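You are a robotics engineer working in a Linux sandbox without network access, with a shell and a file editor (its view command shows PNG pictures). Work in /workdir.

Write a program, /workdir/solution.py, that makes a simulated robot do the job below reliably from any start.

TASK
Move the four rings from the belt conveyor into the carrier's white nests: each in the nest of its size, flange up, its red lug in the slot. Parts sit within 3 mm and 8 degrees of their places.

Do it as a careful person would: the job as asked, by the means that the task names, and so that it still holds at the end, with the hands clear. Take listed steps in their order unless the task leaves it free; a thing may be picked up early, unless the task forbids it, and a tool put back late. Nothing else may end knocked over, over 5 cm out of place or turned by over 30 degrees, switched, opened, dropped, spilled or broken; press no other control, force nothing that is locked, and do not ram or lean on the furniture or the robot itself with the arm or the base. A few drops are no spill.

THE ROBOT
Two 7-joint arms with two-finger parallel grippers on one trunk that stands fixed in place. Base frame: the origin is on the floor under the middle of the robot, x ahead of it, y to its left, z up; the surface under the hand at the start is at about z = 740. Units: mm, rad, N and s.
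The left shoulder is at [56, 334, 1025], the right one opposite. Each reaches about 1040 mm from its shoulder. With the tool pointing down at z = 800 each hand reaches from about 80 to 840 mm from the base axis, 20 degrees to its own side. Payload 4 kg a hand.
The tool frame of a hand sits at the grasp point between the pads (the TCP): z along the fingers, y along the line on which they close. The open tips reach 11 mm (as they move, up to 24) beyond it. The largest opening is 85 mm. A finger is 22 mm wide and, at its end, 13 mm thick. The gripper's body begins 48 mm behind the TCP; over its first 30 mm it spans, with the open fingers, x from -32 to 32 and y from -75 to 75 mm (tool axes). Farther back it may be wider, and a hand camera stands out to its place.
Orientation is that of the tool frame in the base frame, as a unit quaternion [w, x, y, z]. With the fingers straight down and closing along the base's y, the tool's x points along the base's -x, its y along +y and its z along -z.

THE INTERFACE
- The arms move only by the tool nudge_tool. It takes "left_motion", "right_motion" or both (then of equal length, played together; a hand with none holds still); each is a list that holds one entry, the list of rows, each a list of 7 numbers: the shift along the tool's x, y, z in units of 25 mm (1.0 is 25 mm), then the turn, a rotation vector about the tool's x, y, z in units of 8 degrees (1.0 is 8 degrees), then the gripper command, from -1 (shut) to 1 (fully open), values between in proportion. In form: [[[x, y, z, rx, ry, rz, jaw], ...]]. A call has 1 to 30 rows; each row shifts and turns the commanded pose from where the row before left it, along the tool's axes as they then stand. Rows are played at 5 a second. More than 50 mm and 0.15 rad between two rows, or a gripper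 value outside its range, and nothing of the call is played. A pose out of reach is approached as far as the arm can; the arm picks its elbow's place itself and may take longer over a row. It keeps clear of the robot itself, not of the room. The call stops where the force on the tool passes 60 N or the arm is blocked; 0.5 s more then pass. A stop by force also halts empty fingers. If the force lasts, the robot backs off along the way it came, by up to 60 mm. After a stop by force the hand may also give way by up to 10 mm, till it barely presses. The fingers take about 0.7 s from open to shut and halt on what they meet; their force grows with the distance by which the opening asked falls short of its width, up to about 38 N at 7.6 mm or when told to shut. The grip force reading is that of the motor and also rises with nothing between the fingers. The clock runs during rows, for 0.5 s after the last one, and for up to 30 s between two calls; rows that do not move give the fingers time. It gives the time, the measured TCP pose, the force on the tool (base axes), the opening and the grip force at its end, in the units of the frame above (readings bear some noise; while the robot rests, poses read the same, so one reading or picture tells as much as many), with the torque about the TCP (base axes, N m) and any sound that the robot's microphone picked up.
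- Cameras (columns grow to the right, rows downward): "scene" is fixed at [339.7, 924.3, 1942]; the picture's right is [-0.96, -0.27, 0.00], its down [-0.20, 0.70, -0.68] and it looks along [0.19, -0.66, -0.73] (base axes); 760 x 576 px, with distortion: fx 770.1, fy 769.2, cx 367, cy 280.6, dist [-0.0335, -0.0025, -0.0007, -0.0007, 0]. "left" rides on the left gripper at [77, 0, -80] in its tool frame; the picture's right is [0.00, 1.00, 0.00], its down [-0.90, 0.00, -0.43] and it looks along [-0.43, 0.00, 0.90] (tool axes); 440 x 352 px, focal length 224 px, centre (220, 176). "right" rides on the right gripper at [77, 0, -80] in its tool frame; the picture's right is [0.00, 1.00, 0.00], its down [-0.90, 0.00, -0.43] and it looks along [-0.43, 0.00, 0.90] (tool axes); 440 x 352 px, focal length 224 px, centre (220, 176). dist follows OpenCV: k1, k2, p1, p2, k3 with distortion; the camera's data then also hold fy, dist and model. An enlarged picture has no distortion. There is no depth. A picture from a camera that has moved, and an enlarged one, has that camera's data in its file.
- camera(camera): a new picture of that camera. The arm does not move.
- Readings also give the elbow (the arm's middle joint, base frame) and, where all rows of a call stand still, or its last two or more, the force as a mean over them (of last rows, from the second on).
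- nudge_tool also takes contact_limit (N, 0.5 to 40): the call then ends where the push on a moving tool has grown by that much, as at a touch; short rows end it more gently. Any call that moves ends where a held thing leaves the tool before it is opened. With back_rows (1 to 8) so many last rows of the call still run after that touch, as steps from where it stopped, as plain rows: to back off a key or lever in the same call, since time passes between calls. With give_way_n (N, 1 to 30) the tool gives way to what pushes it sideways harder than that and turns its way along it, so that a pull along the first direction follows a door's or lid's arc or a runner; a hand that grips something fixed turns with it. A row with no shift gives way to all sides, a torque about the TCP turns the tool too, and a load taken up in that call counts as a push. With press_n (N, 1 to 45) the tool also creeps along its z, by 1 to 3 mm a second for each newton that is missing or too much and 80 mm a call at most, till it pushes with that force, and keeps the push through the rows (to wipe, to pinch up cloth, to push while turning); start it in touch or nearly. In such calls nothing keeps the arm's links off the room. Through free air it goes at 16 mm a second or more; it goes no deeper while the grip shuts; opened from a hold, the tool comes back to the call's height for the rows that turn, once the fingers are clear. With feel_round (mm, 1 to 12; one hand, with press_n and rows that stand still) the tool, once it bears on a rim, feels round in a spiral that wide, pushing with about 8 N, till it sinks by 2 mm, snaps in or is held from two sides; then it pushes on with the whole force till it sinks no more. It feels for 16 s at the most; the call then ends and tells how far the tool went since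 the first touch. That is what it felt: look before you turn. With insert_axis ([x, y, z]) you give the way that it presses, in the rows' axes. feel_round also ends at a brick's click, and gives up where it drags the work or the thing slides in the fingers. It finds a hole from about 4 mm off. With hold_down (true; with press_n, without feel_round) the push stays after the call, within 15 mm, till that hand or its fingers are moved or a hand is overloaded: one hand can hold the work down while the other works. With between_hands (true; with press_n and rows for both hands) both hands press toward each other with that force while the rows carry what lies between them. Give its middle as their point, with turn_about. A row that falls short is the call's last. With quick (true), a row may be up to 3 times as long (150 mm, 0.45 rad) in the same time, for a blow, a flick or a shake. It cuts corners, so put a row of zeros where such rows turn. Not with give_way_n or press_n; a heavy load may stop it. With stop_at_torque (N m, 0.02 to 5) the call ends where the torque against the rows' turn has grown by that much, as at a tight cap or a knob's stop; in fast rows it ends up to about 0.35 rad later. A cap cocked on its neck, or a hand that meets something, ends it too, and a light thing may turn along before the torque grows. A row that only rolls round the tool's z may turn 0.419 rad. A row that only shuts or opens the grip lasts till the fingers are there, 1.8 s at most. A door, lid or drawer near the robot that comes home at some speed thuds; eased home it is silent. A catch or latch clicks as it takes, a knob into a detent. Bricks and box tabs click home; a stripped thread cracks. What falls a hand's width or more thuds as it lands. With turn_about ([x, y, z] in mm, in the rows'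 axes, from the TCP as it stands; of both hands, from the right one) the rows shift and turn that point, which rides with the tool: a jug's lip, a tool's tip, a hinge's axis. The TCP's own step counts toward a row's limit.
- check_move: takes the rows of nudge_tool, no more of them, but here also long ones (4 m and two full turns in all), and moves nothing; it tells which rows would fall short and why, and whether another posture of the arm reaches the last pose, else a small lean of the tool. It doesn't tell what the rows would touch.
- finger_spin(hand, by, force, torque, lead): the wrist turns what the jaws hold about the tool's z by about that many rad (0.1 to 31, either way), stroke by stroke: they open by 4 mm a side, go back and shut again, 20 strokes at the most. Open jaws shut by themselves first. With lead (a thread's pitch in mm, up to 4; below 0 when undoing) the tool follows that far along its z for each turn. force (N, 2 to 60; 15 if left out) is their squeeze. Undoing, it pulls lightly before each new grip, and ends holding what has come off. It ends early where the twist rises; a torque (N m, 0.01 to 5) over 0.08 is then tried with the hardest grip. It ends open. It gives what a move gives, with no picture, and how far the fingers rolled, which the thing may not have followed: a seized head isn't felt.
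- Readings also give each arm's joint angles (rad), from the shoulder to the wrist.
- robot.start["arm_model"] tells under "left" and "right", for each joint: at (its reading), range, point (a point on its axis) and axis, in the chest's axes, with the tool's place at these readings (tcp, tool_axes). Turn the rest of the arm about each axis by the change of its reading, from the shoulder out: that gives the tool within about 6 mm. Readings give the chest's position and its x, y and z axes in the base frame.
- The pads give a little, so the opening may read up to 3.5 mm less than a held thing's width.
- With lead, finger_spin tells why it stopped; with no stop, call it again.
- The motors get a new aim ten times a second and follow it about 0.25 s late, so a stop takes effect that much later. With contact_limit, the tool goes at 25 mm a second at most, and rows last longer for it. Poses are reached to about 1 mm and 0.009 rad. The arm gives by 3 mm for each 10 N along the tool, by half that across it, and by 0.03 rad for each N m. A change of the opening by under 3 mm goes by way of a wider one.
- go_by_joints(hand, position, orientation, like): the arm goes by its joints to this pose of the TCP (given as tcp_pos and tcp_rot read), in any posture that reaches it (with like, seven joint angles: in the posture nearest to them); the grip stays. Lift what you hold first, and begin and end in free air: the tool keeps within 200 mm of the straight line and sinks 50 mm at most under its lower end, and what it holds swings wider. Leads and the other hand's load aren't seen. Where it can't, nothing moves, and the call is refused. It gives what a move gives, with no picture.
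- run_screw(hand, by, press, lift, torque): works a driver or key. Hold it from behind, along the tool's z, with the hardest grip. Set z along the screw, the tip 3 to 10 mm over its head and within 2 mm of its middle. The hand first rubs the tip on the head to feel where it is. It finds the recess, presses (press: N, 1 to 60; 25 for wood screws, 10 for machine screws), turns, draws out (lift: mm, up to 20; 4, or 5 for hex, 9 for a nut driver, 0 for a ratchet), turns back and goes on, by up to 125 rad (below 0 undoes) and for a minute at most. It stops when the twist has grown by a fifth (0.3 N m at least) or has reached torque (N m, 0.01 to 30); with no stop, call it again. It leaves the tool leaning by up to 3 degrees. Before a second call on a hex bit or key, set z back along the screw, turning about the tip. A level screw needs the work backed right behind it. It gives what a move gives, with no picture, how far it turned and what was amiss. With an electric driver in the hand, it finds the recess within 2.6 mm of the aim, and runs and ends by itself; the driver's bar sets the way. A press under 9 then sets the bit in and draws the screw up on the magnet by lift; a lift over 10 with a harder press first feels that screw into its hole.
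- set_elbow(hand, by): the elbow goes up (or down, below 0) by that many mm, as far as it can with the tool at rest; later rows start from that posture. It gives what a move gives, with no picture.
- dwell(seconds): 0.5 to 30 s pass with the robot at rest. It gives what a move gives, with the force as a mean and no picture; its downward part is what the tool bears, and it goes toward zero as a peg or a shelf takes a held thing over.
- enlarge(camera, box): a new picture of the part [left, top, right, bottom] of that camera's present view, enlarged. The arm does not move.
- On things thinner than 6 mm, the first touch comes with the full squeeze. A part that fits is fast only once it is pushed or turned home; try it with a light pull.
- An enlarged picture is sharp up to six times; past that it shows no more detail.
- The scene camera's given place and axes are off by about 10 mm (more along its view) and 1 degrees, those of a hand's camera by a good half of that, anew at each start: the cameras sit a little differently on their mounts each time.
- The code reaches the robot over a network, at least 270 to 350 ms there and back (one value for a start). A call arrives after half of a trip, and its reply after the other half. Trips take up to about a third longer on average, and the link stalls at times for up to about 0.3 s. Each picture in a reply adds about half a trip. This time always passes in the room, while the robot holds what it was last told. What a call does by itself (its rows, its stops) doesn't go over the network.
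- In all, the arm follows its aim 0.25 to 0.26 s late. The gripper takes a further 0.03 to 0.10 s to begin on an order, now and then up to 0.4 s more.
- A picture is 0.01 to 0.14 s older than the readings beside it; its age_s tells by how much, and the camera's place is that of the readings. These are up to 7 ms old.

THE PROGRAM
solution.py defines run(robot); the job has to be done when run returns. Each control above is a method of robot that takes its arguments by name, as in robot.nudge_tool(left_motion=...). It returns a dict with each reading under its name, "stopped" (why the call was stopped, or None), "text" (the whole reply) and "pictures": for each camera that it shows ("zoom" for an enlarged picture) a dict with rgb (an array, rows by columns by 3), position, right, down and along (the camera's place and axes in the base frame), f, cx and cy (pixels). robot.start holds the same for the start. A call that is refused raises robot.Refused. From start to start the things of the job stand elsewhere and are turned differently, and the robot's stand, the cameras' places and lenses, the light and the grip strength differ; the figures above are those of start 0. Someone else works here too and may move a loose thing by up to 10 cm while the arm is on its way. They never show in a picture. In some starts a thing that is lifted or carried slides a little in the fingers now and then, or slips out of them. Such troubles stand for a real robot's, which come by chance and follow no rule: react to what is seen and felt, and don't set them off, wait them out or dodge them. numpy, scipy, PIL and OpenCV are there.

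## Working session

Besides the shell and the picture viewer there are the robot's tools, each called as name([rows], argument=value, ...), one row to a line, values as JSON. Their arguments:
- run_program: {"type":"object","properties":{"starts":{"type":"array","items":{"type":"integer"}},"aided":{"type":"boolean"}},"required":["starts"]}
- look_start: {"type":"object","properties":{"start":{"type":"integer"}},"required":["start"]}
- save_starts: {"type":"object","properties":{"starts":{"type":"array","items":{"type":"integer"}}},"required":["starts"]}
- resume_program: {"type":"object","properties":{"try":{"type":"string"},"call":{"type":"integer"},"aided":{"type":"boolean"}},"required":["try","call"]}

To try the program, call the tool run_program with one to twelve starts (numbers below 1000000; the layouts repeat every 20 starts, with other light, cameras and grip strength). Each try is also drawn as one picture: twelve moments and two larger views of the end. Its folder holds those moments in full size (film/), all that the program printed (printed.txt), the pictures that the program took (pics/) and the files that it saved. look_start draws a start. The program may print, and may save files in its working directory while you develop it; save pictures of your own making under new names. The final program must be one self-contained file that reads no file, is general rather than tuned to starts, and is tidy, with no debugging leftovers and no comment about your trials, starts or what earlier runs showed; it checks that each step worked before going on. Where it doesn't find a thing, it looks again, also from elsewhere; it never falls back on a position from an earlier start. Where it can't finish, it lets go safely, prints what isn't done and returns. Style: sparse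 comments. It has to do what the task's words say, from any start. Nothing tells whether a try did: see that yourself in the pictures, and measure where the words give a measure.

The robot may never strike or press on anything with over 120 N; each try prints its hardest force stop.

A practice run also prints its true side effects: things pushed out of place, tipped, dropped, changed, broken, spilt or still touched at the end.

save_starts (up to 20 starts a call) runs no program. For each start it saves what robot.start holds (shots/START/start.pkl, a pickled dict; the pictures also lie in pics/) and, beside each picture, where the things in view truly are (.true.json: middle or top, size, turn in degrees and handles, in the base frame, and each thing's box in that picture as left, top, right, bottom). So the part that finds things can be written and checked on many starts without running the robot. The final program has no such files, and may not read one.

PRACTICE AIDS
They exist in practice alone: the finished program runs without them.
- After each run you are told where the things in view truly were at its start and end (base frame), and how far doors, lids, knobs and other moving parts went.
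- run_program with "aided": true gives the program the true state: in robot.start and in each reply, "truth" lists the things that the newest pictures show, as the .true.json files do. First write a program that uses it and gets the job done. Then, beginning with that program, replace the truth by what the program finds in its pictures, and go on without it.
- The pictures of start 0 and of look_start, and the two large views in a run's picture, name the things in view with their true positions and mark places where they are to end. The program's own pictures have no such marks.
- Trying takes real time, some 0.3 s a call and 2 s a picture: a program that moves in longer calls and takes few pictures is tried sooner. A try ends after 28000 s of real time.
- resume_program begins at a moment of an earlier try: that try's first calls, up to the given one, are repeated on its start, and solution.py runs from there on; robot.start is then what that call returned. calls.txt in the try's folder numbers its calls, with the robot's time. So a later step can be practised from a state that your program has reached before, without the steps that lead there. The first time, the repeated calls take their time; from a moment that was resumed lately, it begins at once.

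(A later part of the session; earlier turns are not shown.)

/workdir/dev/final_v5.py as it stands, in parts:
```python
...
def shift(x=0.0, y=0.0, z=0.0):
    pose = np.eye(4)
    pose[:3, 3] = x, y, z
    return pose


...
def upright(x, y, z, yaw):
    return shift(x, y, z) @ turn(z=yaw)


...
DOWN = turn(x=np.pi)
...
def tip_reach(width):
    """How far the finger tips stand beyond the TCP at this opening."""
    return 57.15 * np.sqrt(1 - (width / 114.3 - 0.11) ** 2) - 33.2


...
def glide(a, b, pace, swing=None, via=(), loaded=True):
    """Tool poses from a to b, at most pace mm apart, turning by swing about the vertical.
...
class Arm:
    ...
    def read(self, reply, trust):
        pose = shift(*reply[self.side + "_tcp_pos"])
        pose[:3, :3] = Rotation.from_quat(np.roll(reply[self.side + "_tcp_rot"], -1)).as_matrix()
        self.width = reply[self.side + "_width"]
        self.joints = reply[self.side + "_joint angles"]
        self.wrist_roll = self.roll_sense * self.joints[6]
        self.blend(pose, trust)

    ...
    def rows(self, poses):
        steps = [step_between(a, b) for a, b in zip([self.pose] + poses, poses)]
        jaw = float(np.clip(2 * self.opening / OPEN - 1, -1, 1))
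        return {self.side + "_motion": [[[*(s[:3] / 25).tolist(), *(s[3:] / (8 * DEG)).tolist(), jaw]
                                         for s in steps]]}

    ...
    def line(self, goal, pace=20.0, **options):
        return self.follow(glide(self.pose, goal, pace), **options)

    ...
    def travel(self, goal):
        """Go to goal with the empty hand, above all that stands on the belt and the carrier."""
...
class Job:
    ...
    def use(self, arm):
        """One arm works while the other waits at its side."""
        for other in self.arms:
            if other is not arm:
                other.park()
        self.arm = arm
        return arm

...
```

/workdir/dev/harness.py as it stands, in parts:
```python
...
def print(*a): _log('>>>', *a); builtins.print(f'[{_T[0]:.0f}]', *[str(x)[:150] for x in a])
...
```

View /workdir/runs/031_start5045/film.png

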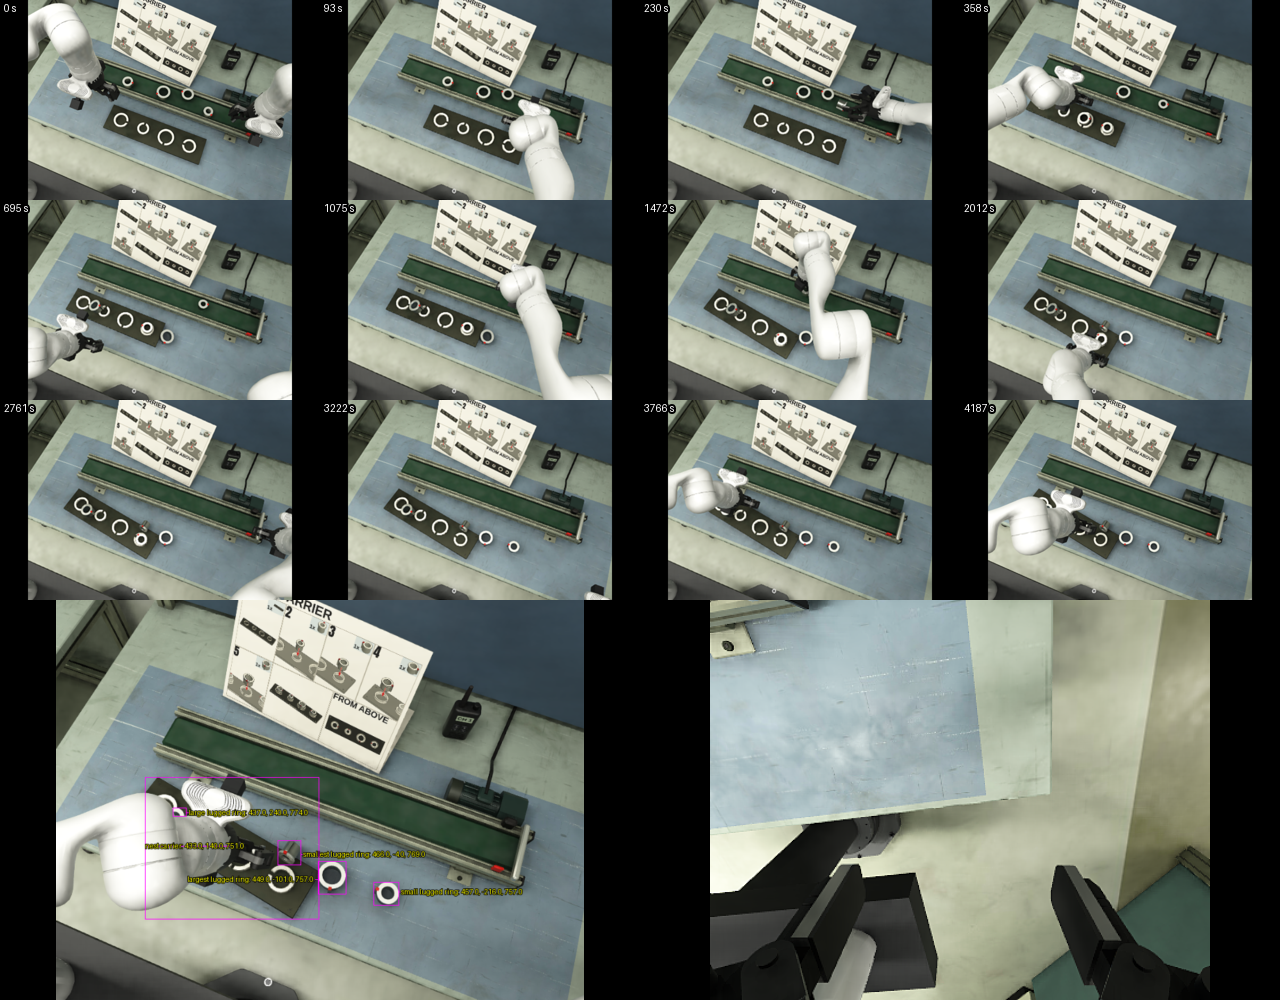

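```bash
cd /workdir; sed -n 121,330p runs/031_start5045/calls.txt | awk '{printf "%s:%d:%s ", $1,$2,substr($4,1,1)}'; echo; ls dev; cat dev/lg.py; cat dev/rv.py
```

```text
121:286:c 122:293:n 123:294:n 124:295:e 125:297:n 126:297:e 127:300:n 128:300:e 129:302:n 130:304:n 131:304:e 132:310:n 133:314:n 134:315:c 135:315:e 136:316:c 137:317:n 138:320:n 139:320:e 140:322:n 141:323:n 142:324:e 143:325:c 144:331:n 145:333:n 146:334:n 147:335:n 148:337:n 149:343:n 150:347:n 151:347:c 152:351:e 153:354:e 154:358:e 155:361:e 156:365:e 157:370:n 158:370:c 159:373:e 160:375:e 161:378:e 162:381:e 163:385:e 164:393:n 165:393:c 166:394:e 167:395:c 168:396:n 169:398:n 170:398:e 171:400:n 172:402:n 173:402:e 174:403:c 175:405:n 176:405:e 177:411:n 178:411:e 179:418:n 180:418:e 181:420:n 182:420:e 183:421:n 184:422:e 185:425:n 186:425:e 187:427:n 188:427:e 189:428:n 190:429:e 191:431:n 192:432:e 193:433:n 194:434:e 195:434:c 196:437:n 197:438:e 198:438:c 199:440:n 200:441:n 201:443:n 202:445:n 203:445:e 204:452:n 205:453:c 206:455:e 207:463:n 208:464:c 209:464:e 210:472:n 211:472:c 212:476:e 213:483:n 214:483:c 215:484:e 216:490:n 217:491:c 218:492:e 219:499:n 220:500:c 221:500:e 222:507:n 223:508:c 224:511:e 225:517:n 226:522:n 227:523:c 228:523:e 229:524:c 230:525:n 231:528:n 232:528:e 233:530:n 234:531:n 235:532:e 236:532:c 237:537:n 238:537:e 239:539:n 240:539:e 241:542:n 242:542:e 243:545:n 244:547:n 245:547:e 246:556:n 247:556:c 248:560:e 249:564:e 250:568:e 251:570:e 252:573:e 253:577:n 254:578:c 255:578:e 256:584:n 257:585:c 258:588:e 259:591:e 260:595:e 261:599:e 262:602:e 263:607:n 264:607:c 265:610:e 266:613:e 267:617:e 268:621:e 269:625:e 270:630:n 271:630:c 272:631:e 273:636:n 274:636:c 275:638:e 276:641:e 277:644:e 278:648:e 279:652:e 280:658:n 281:662:n 282:662:c 283:665:e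 284:668:e 285:671:e 286:674:e 287:676:e 288:681:n 289:681:c 290:683:e 291:686:e 292:689:e 293:692:e 294:694:e 295:701:n 296:703:n 297:703:c 298:705:e 299:709:e 300:711:e 301:714:e 302:717:e 303:721:n 304:721:c 305:724:e 306:727:e 307:730:e 308:737:n 309:738:c 310:740:e 311:744:e 312:747:e 313:749:e 314:753:e 315:760:n 316:764:n 317:764:c 318:767:e 319:770:e 320:772:e 321:775:e 322:778:e 323:784:n 324:787:n 325:787:c 326:790:e 327:792:e 328:796:e 329:799:e 330:803:e 
ba0.py
ba1.py
ba2.py
build.sh
core.py
dbg.py
drop.py
ds.py
ed.py
explore_head.py
fallen_data.py
final_v4.py
final_v5.py
harness.py
lg.py
meas.py
mkref.py
old
p1_vision.py
p1_vision_v3.py
p1_vision_v4.py
p2_arm.py
p2_arm_v4.py
p3_job.py
p3_job_v3.py
p3_job_v4.py
probe.py
pushtest.py
rect.py
rv.py
t1.py
t_bar.py
t_cal.py
t_cal2.py
t_cal3.py
t_cand.py
t_fall.py
t_feat.py
t_first.py
t_geo.py
t_loc.py
t_loc2.py
t_low.py
t_plan.py
t_rail.py
t_route.py
t_sc.py
t_scan.py
t_seed.py
t_spot.py
t_start.py
t_yaw.py
import sys,re,ast
# compact log viewer: lg.py run t0 t1 [m]
run=sys.argv[1]; t0=float(sys.argv[2]) if len(sys.argv)>2 else 0; t1=float(sys.argv[3]) if len(sys.argv)>3 else 1e9
moves=len(sys.argv)>4
t=0; last={}
for l in open(f'/workdir/runs/{run}/log.txt'):
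    l=l.rstrip()
    m=re.match(r'\[(\d+)\]',l)
    if m: t=float(m.group(1))
    m=re.match(r'\s+#(\d+) zoom (.*)',l)
    if m:
        cur={x[0]:x[1:] for x in ast.literal_eval(m.group(2))}
        ch={k:v for k,v in cur.items() if last.get(k)!=v}; last.update(cur)
        if ch and t0<=t<=t1: print(f'   #{m.group(1)} T',' '.join(f"{k.strip()}{[int(a) for a in v[0]]}y{v[1]:.0f}t{v[2]}" for k,v in ch.items()))
        continue
    if not t0<=t<=t1: continue
    if re.match(r'\s+#\d+ [lr] ',l):
        if not moves and '{' not in l: continue
    if re.search(r'\] (level|sight|spot_nests|deliver|pick|insert|advance|shed|search) (R\d+ )?->',l) or 'SETBACK' in l: continue
    l=re.sub(r' \(\d+\.\ds\)$','',l); l=re.sub(r'\s+',' ',l)
    if 'pick...' in l or 'deliver...' in l: l=l[:20]
    print(l[:210])
import sys,pickle,numpy as np,cv2
from core import *
def mkview(d):
    v=View.__new__(View); v.rgb=d['rgb'].astype(np.float32); v.f=d['f']; v.centre=d['centre']; v.tool=d['tool']; v.pose=d['pose']; v.eye=v.pose[:3,3]; v.tensors={}; v.mask=d['mask'].copy(); v.explained=d['explained'].copy(); return v
_c={}
def rec(run):
    if run not in _c: _c[run]=pickle.load(open(f'/workdir/runs/{run}/rec.pkl','rb'))
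    return _c[run]
def draw(v,items,label='',size=(440,352)):
    im=np.ascontiguousarray(v.rgb.astype(np.uint8)[...,::-1])
    cs,_=cv2.findContours(v.mask,cv2.RETR_LIST,cv2.CHAIN_APPROX_NONE); cv2.drawContours(im,cs,-1,(255,0,255),1)
    for shape,pose,col in items:
        for p in v.project(apply(pose,shape.edges(apply(inv(pose),v.eye))[0])):
            cv2.circle(im,(int(round(p[0]*4)),int(round(p[1]*4))),4,col,-1,cv2.LINE_AA,2)
    im=cv2.resize(im,size,interpolation=cv2.INTER_AREA)
    cv2.putText(im,label,(4,16),0,0.5,(0,255,255),1,cv2.LINE_AA)
    return im
def sheet(ims,path,cols=3):
    while len(ims)%cols: ims.append(ims[0]*0)
    cv2.imwrite(path,np.vstack([np.hstack(ims[i:i+cols]) for i in range(0,len(ims),cols)]))
if __name__=='__main__':
    ims=[]
    for a in sys.argv[1:]:
        if '_' in a: run=a; continue
        name,t,args,r,truth=rec(run)[int(a)]
        v=mkview(args[1] if name=='hunt' else args[0]); items=[]; lab=f'{run[4:]} R{a} {name}'
        if name=='locate':
            lab+=f' s{args[1]}'
            if r is not None: items=[(RINGS[args[1]],r[1],(0,255,0))]; lab+=f' q{r[2]:.2f}'
        ims.append(draw(v,items,lab))
    sheet(ims,'/tmp/rv.png')
```

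```bash
cd /workdir; cat > solution.py <<'E'
def run(robot):
    for c in ("scene", "left", "right"):
        r = robot.camera(camera=c)
        print(c, [(t["name"][:9], t["centre"], t["yaw"], t.get("tilt")) for t in r.get("truth", []) if "ring" in t["name"] or "carrier" in t["name"]])
    print(r["time"], r["left_tcp_pos"], r["left_width"], r["right_tcp_pos"], r["right_width"])
E
```

```text
(no output)
```

resume_program(try="031_start5045", call=131, aided=true)

```text
start 5045: the program crashed; ended at 300 s after 3 calls; force stops 0; side effects: none; picture: runs/032_start5045/film.png
truly, at the start (base frame, mm): smallest lugged ring middle [596.0, -224.0, 817.0], turned -125.0 degrees; small lugged ring middle [600.0, 125.0, 817.0], turned -87.0 degrees; large lugged ring middle [637.0, -122.0, 817.0], turned 86.0 degrees; largest lugged ring middle [609.0, -27.0, 817.0], turned 129.0 degrees; nest carrier middle [455.0, -50.0, 751.0], turned -90.0 degrees; two-way radio middle [880.0, -250.0, 832.0], turned -80.0 degrees
truly, at the end (base frame, mm): smallest lugged ring middle [540.0, -194.0, 757.0], turned -93.0 degrees; small lugged ring middle [455.0, -198.0, 769.0], turned 90.0 degrees; large lugged ring middle [637.0, -122.0, 817.0], turned 86.0 degrees; largest lugged ring middle [609.0, -27.0, 817.0], turned 129.0 degrees; nest carrier middle [455.0, -50.0, 751.0], turned -90.0 degrees; two-way radio middle [880.0, -250.0, 832.0], turned -80.0 degrees
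scene [('smallest ', [540.0, -194.0, 757.0], -93.0, 84), ('small lug', [455.0, -198.0, 769.0], 90.0, 0), ('large lug', [637.0, -122.0, 817.0], 86.0, 0), ('largest l', [609.0, -27.0, 817.0], 129.0, 0), ('nest carr', [455.0, -50.0, 751.0], -90.0, 0)]
left [('smallest ', [540.0, -194.0, 757.0], -93.0, 84), ('small lug', [455.0, -198.0, 769.0], 90.0, 0), ('large lug', [637.0, -122.0, 817.0], 86.0, 0), ('largest l', [609.0, -27.0, 817.0], 129.0, 0), ('nest carr', [455.0, -50.0, 751.0], -90.0, 0)]
right [('smallest ', [540.0, -194.0, 757.0], -93.0, 84), ('small lug', [455.0, -198.0, 769.0], 90.0, 0), ('large lug', [637.0, -122.0, 817.0], 86.0, 0), ('largest l', [609.0, -27.0, 817.0], 129.0, 0), ('nest carr', [455.0, -50.0, 751.0], -90.0, 0)]
Traceback (most recent call last):
  File "solution.py", line 5, in run
    print(r["time"], r["left_tcp_pos"], r["left_width"], r["right_tcp_pos"], r["right_width"])
          ~^^^^^^^^
KeyError: 'time'
```

```bash
cd /workdir; cat > solution.py <<'E'
def run(robot):
    s = robot.start
    print({k: v for k, v in s.items() if k in ("time", "stopped") or k.endswith(("tcp_pos", "width", "contact_force", "tcp_rot"))})
    print(str(s.get("text"))[:300])
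    for c in ("left", "right", "scene"):
        r = robot.camera(camera=c)
E
```

```text
(no output)
```

resume_program(try="031_start5045", call=144, aided=true)

```text
start 5045: the program ran to its end; ended at 327 s after 3 calls; force stops 0; side effects: none; picture: runs/033_start5045/film.png
truly, at the start (base frame, mm): smallest lugged ring middle [596.0, -224.0, 817.0], turned -125.0 degrees; small lugged ring middle [600.0, 125.0, 817.0], turned -87.0 degrees; large lugged ring middle [637.0, -122.0, 817.0], turned 86.0 degrees; largest lugged ring middle [609.0, -27.0, 817.0], turned 129.0 degrees; nest carrier middle [455.0, -50.0, 751.0], turned -90.0 degrees; two-way radio middle [880.0, -250.0, 832.0], turned -80.0 degrees
truly, at the end (base frame, mm): smallest lugged ring middle [540.0, -194.0, 757.0], turned -93.0 degrees; small lugged ring middle [455.0, -198.0, 769.0], turned 90.0 degrees; large lugged ring middle [637.0, -122.0, 817.0], turned 86.0 degrees; largest lugged ring middle [609.0, -27.0, 817.0], turned 129.0 degrees; nest carrier middle [455.0, -50.0, 751.0], turned -90.0 degrees
{'stopped': None, 'time': 325.6, 'left_tcp_pos': [398.8, 587.2, 984.7], 'left_tcp_rot': [-0.003, 0.998, 0.07, -0.002], 'left_contact_force': [-0.5, 0.3, -0.3], 'left_width': 58.0, 'right_tcp_pos': [284.4, -36.2, 848.9], 'right_tcp_rot': [0.047, 0.875, -0.48, -0.036], 'right_contact_force': [-0.4, 0.1, 0.2], 'right_width': 0.1}
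time: 325.6
left_tcp_pos: [398.8, 587.2, 984.7]
left_tcp_rot: [-0.003, 0.998, 0.07, -0.002]
left_contact_force: [-0.5, 0.3, -0.3]
left_moment: [-0.01, 0.0, -0.03]
left_width: 58.0
left_gripper_force: 0.1
left_joint angles: [-0.082, 0.398, 0.796, 1.677, -0.295, 1.192, 0.806]
left_elbow: [229.3, 347.6
```

resume_program(try="031_start5045", call=150, aided=true)

```text
start 5045: the program ran to its end; ended at 345 s after 3 calls; force stops 0; side effects: none; picture: runs/034_start5045/film.png
truly, at the start (base frame, mm): smallest lugged ring middle [596.0, -224.0, 817.0], turned -125.0 degrees; small lugged ring middle [600.0, 125.0, 817.0], turned -87.0 degrees; large lugged ring middle [637.0, -122.0, 817.0], turned 86.0 degrees; largest lugged ring middle [609.0, -27.0, 817.0], turned 129.0 degrees; nest carrier middle [455.0, -50.0, 751.0], turned -90.0 degrees; two-way radio middle [880.0, -250.0, 832.0], turned -80.0 degrees
truly, at the end (base frame, mm): smallest lugged ring middle [540.0, -194.0, 757.0], turned -93.0 degrees; small lugged ring middle [455.0, -198.0, 769.0], turned 90.0 degrees; large lugged ring middle [637.0, -122.0, 817.0], turned 86.0 degrees; largest lugged ring middle [609.0, -27.0, 817.0], turned 129.0 degrees; nest carrier middle [455.0, -50.0, 751.0], turned -90.0 degrees; leaflet middle [837.0, 76.0, 873.0], turned -98.0 degrees
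{'stopped': None, 'time': 343.1, 'left_tcp_pos': [485.8, 111.2, 933.7], 'left_tcp_rot': [-0.004, 0.985, 0.0, 0.172], 'left_contact_force': [-0.5, 0.3, -0.3], 'left_width': 84.8, 'right_tcp_pos': [617.2, -633.8, 940.4], 'right_tcp_rot': [0.002, 0.974, 0.218, -0.065], 'right_contact_force': [-0.4, 0.1, 0.2], 'right_width': 30.1}
time: 343.1
left_tcp_pos: [485.8, 111.2, 933.7]
left_tcp_rot: [-0.004, 0.985, 0.0, 0.172]
left_contact_force: [-0.5, 0.3, -0.3]
left_moment: [-0.01, 0.0, -0.03]
left_width: 84.8
left_gripper_force: 0.1
left_joint angles: [1.07, 0.389, 0.627, 1.908, -0.08, 0.614, -0.459]
left_elbow: [147.3, 186.6, 14
```

```bash
cd /workdir/dev; ls -la ../runs/02[456]_*/rec.pkl | wc -l; cat > dragtest.py <<'E'

def run(robot):
    job = Job(robot)
    arm = job.use(job.arms[1])
    def where():
        return [(t["centre"], t["yaw"]) for t in robot.camera(camera="right")["truth"] if "carrier" in t["name"]]
    arm.opening = 0
    arm.travel(upright(455, -100, 850, 0) @ DOWN)
    for limit in (1.0, 1.5, 2.0):
        for _ in range(2):
            a = arm.line(shift(y=120) @ arm.pose, pace=15, contact_limit=limit)
            b = arm.line(upright(455, -100, 850, 0) @ DOWN, pace=15, contact_limit=limit)
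            print("free", limit, a, b)
    arm.line(upright(455, -100, 756 + tip_reach(0), 0) @ DOWN, pace=4, contact_limit=5)
    print(where())
    for limit, d in ((8, 1), (5, -1), (3, 1), (2, -1), (1.5, 1)):
        poses = glide(arm.pose, shift(y=50 * d) @ arm.pose, 15)
        r = robot.nudge_tool(**arm.rows(poses), contact_limit=limit)
        arm.pose = poses[-1]; arm.read(r, 1)
        print(limit, r["time"], r["stopped"], r["right_tcp_pos"], r["right_contact_force"], where())
    arm.line(shift(z=60) @ arm.pose)
E
cat final_v5.py dragtest.py > ../solution.py; cat drop.py
```

```text
0


# ---- practice only: let go of each ring once somewhere on its way
_dropped = set()
_rng = np.random.default_rng(int(time.time() * 1000) % 100000)
_deliver = Job.deliver
def _dropping(self, size, stages):
    arm = self.arm
    if size in _dropped: return _deliver(self, size, stages)
    _dropped.add(size)
    stage, goal, route = self.way(size, arm.hold, arm.pose, stages)
    if len(route) < 5: return _deliver(self, size, stages)
    n = int(_rng.integers(3, len(route)))
    if n > 20: arm.follow(route[:n - 10]); route = route[n - 10:]; n = 10
    rows = arm.rows(route[:n + 3])
    for r in rows[arm.side + '_motion'][0][n - 1:]: r[6] = 2 * (arm.width + 12) / 85 - 1
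    arm.read(arm.robot.nudge_tool(**rows), 1)
    arm.hold = None
    arm.line(shift(z=30) @ arm.pose) if False else None
    arm.set_opening(min(arm.width, 80)); arm.line(shift(z=40) @ arm.pose)
    self.last_seen[size] = arm.pose[:3, 3] - [0, 0, 40]
    raise Setback("TEST DROP")
Job.deliver = _droppingls: cannot access '../runs/02[456]_*/rec.pkl': No such file or directory
```

run_program(starts=[5], aided=true)

```text
start 5: the program ran to its end; ended at 102 s after 27 calls; force stops 0; side effects: none; picture: runs/035_start5/film.png
truly, at the start (base frame, mm): smallest lugged ring middle [596.0, -224.0, 817.0], turned -125.0 degrees; small lugged ring middle [600.0, 125.0, 817.0], turned -87.0 degrees; large lugged ring middle [637.0, -122.0, 817.0], turned 86.0 degrees; largest lugged ring middle [609.0, -27.0, 817.0], turned 129.0 degrees; nest carrier middle [455.0, -50.0, 751.0], turned -90.0 degrees; two-way radio middle [880.0, -250.0, 832.0], turned -80.0 degrees
truly, at the end (base frame, mm): smallest lugged ring middle [596.0, -224.0, 817.0], turned -125.0 degrees; small lugged ring middle [600.0, 125.0, 817.0], turned -87.0 degrees; large lugged ring middle [637.0, -122.0, 817.0], turned 86.0 degrees; largest lugged ring middle [609.0, -27.0, 817.0], turned 129.0 degrees; nest carrier middle [455.0, -50.0, 751.0], turned -90.0 degrees; leaflet middle [837.0, 76.0, 873.0], turned -98.0 degrees
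free 1.0 False False
free 1.0 False False
free 1.5 False False
free 1.5 False False
free 2.0 False False
free 2.0 False False
[([455.0, -50.0, 751.0], -90.0)]
8 87.7 stopped in row 2 (right hand): the force on the tool changed by as much as was asked; the commanded pose now lies on the row's line, as far along as the tool got [456.2, -88.9, 779.3] [-0.5, -1.1, -0.7] [([455.0, -50.0, 751.0], -90.0)]
5 90.6 stopped in row 3 (right hand): the force on the tool changed by as much as was asked; the commanded pose now lies on the row's line, as far along as the tool got [455.8, -111.2, 780.3] [-0.3, 0.9, 0.1] [([455.0, -50.0, 751.0], -90.0)]
3 93.5 stopped in row 3 (right hand): the force on the tool changed by as much as was asked; the commanded pose now lies on the row's line, as far along as the tool got [454.1, -88.2, 778.7] [0.3, -1.0, 0.9] [([455.0, -50.0, 751.0], -90.0)]
2 96.5 stopped in row 3 (right hand): the force on the tool changed by as much as was asked; the commanded pose now lies on the row's line, as far along as the tool got [454.8, -111.4, 780.6] [0.6, 0.1, 0.5] [([455.0, -50.0, 751.0], -90.0)]
1.5 99.3 stopped in row 3 (right hand): the force on the tool changed by as much as was asked; the commanded pose now lies on the row's line, as far along as the tool got [453.9, -87.8, 778.2] [-0.5, -0.6, 0.5] [([455.0, -50.0, 751.0], -90.0)]
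```

```bash
cd /workdir; ls; ls dev; cat dev/build.sh; wc -l dev/p1_vision.py dev/p2_arm.py dev/p3_job.py dev/final_v5.py solution.py
```

```text
dev
pics
runs
shots
solution.py
start0
ba0.py
ba1.py
ba2.py
build.sh
core.py
dbg.py
dragtest.py
drop.py
ds.py
ed.py
explore_head.py
fallen_data.py
final_v4.py
final_v5.py
harness.py
lg.py
meas.py
mkref.py
old
p1_vision.py
p1_vision_v3.py
p1_vision_v4.py
p2_arm.py
p2_arm_v4.py
p3_job.py
p3_job_v3.py
p3_job_v4.py
probe.py
pushtest.py
rect.py
rv.py
t1.py
t_bar.py
t_cal.py
t_cal2.py
t_cal3.py
t_cand.py
t_fall.py
t_feat.py
t_first.py
t_geo.py
t_loc.py
t_loc2.py
t_low.py
t_plan.py
t_rail.py
t_route.py
t_sc.py
t_scan.py
t_seed.py
t_spot.py
t_start.py
t_yaw.py
#!/bin/bash
cd /workdir/dev; cat p1_vision.py p2_arm.py p3_job.py > core.py
if [ "$1" = final ]; then cp core.py ../solution.py; elif [ "$1" = drop ]; then cat core.py harness.py drop.py > ../solution.py; else cat core.py harness.py > ../solution.py; fi
python3 -m pyflakes core.py 2>/dev/null; python3 -c "import core"
   651 dev/p1_vision.py
   315 dev/p2_arm.py
   575 dev/p3_job.py
  1541 dev/final_v5.py
  1562 solution.py
  4644 total
```

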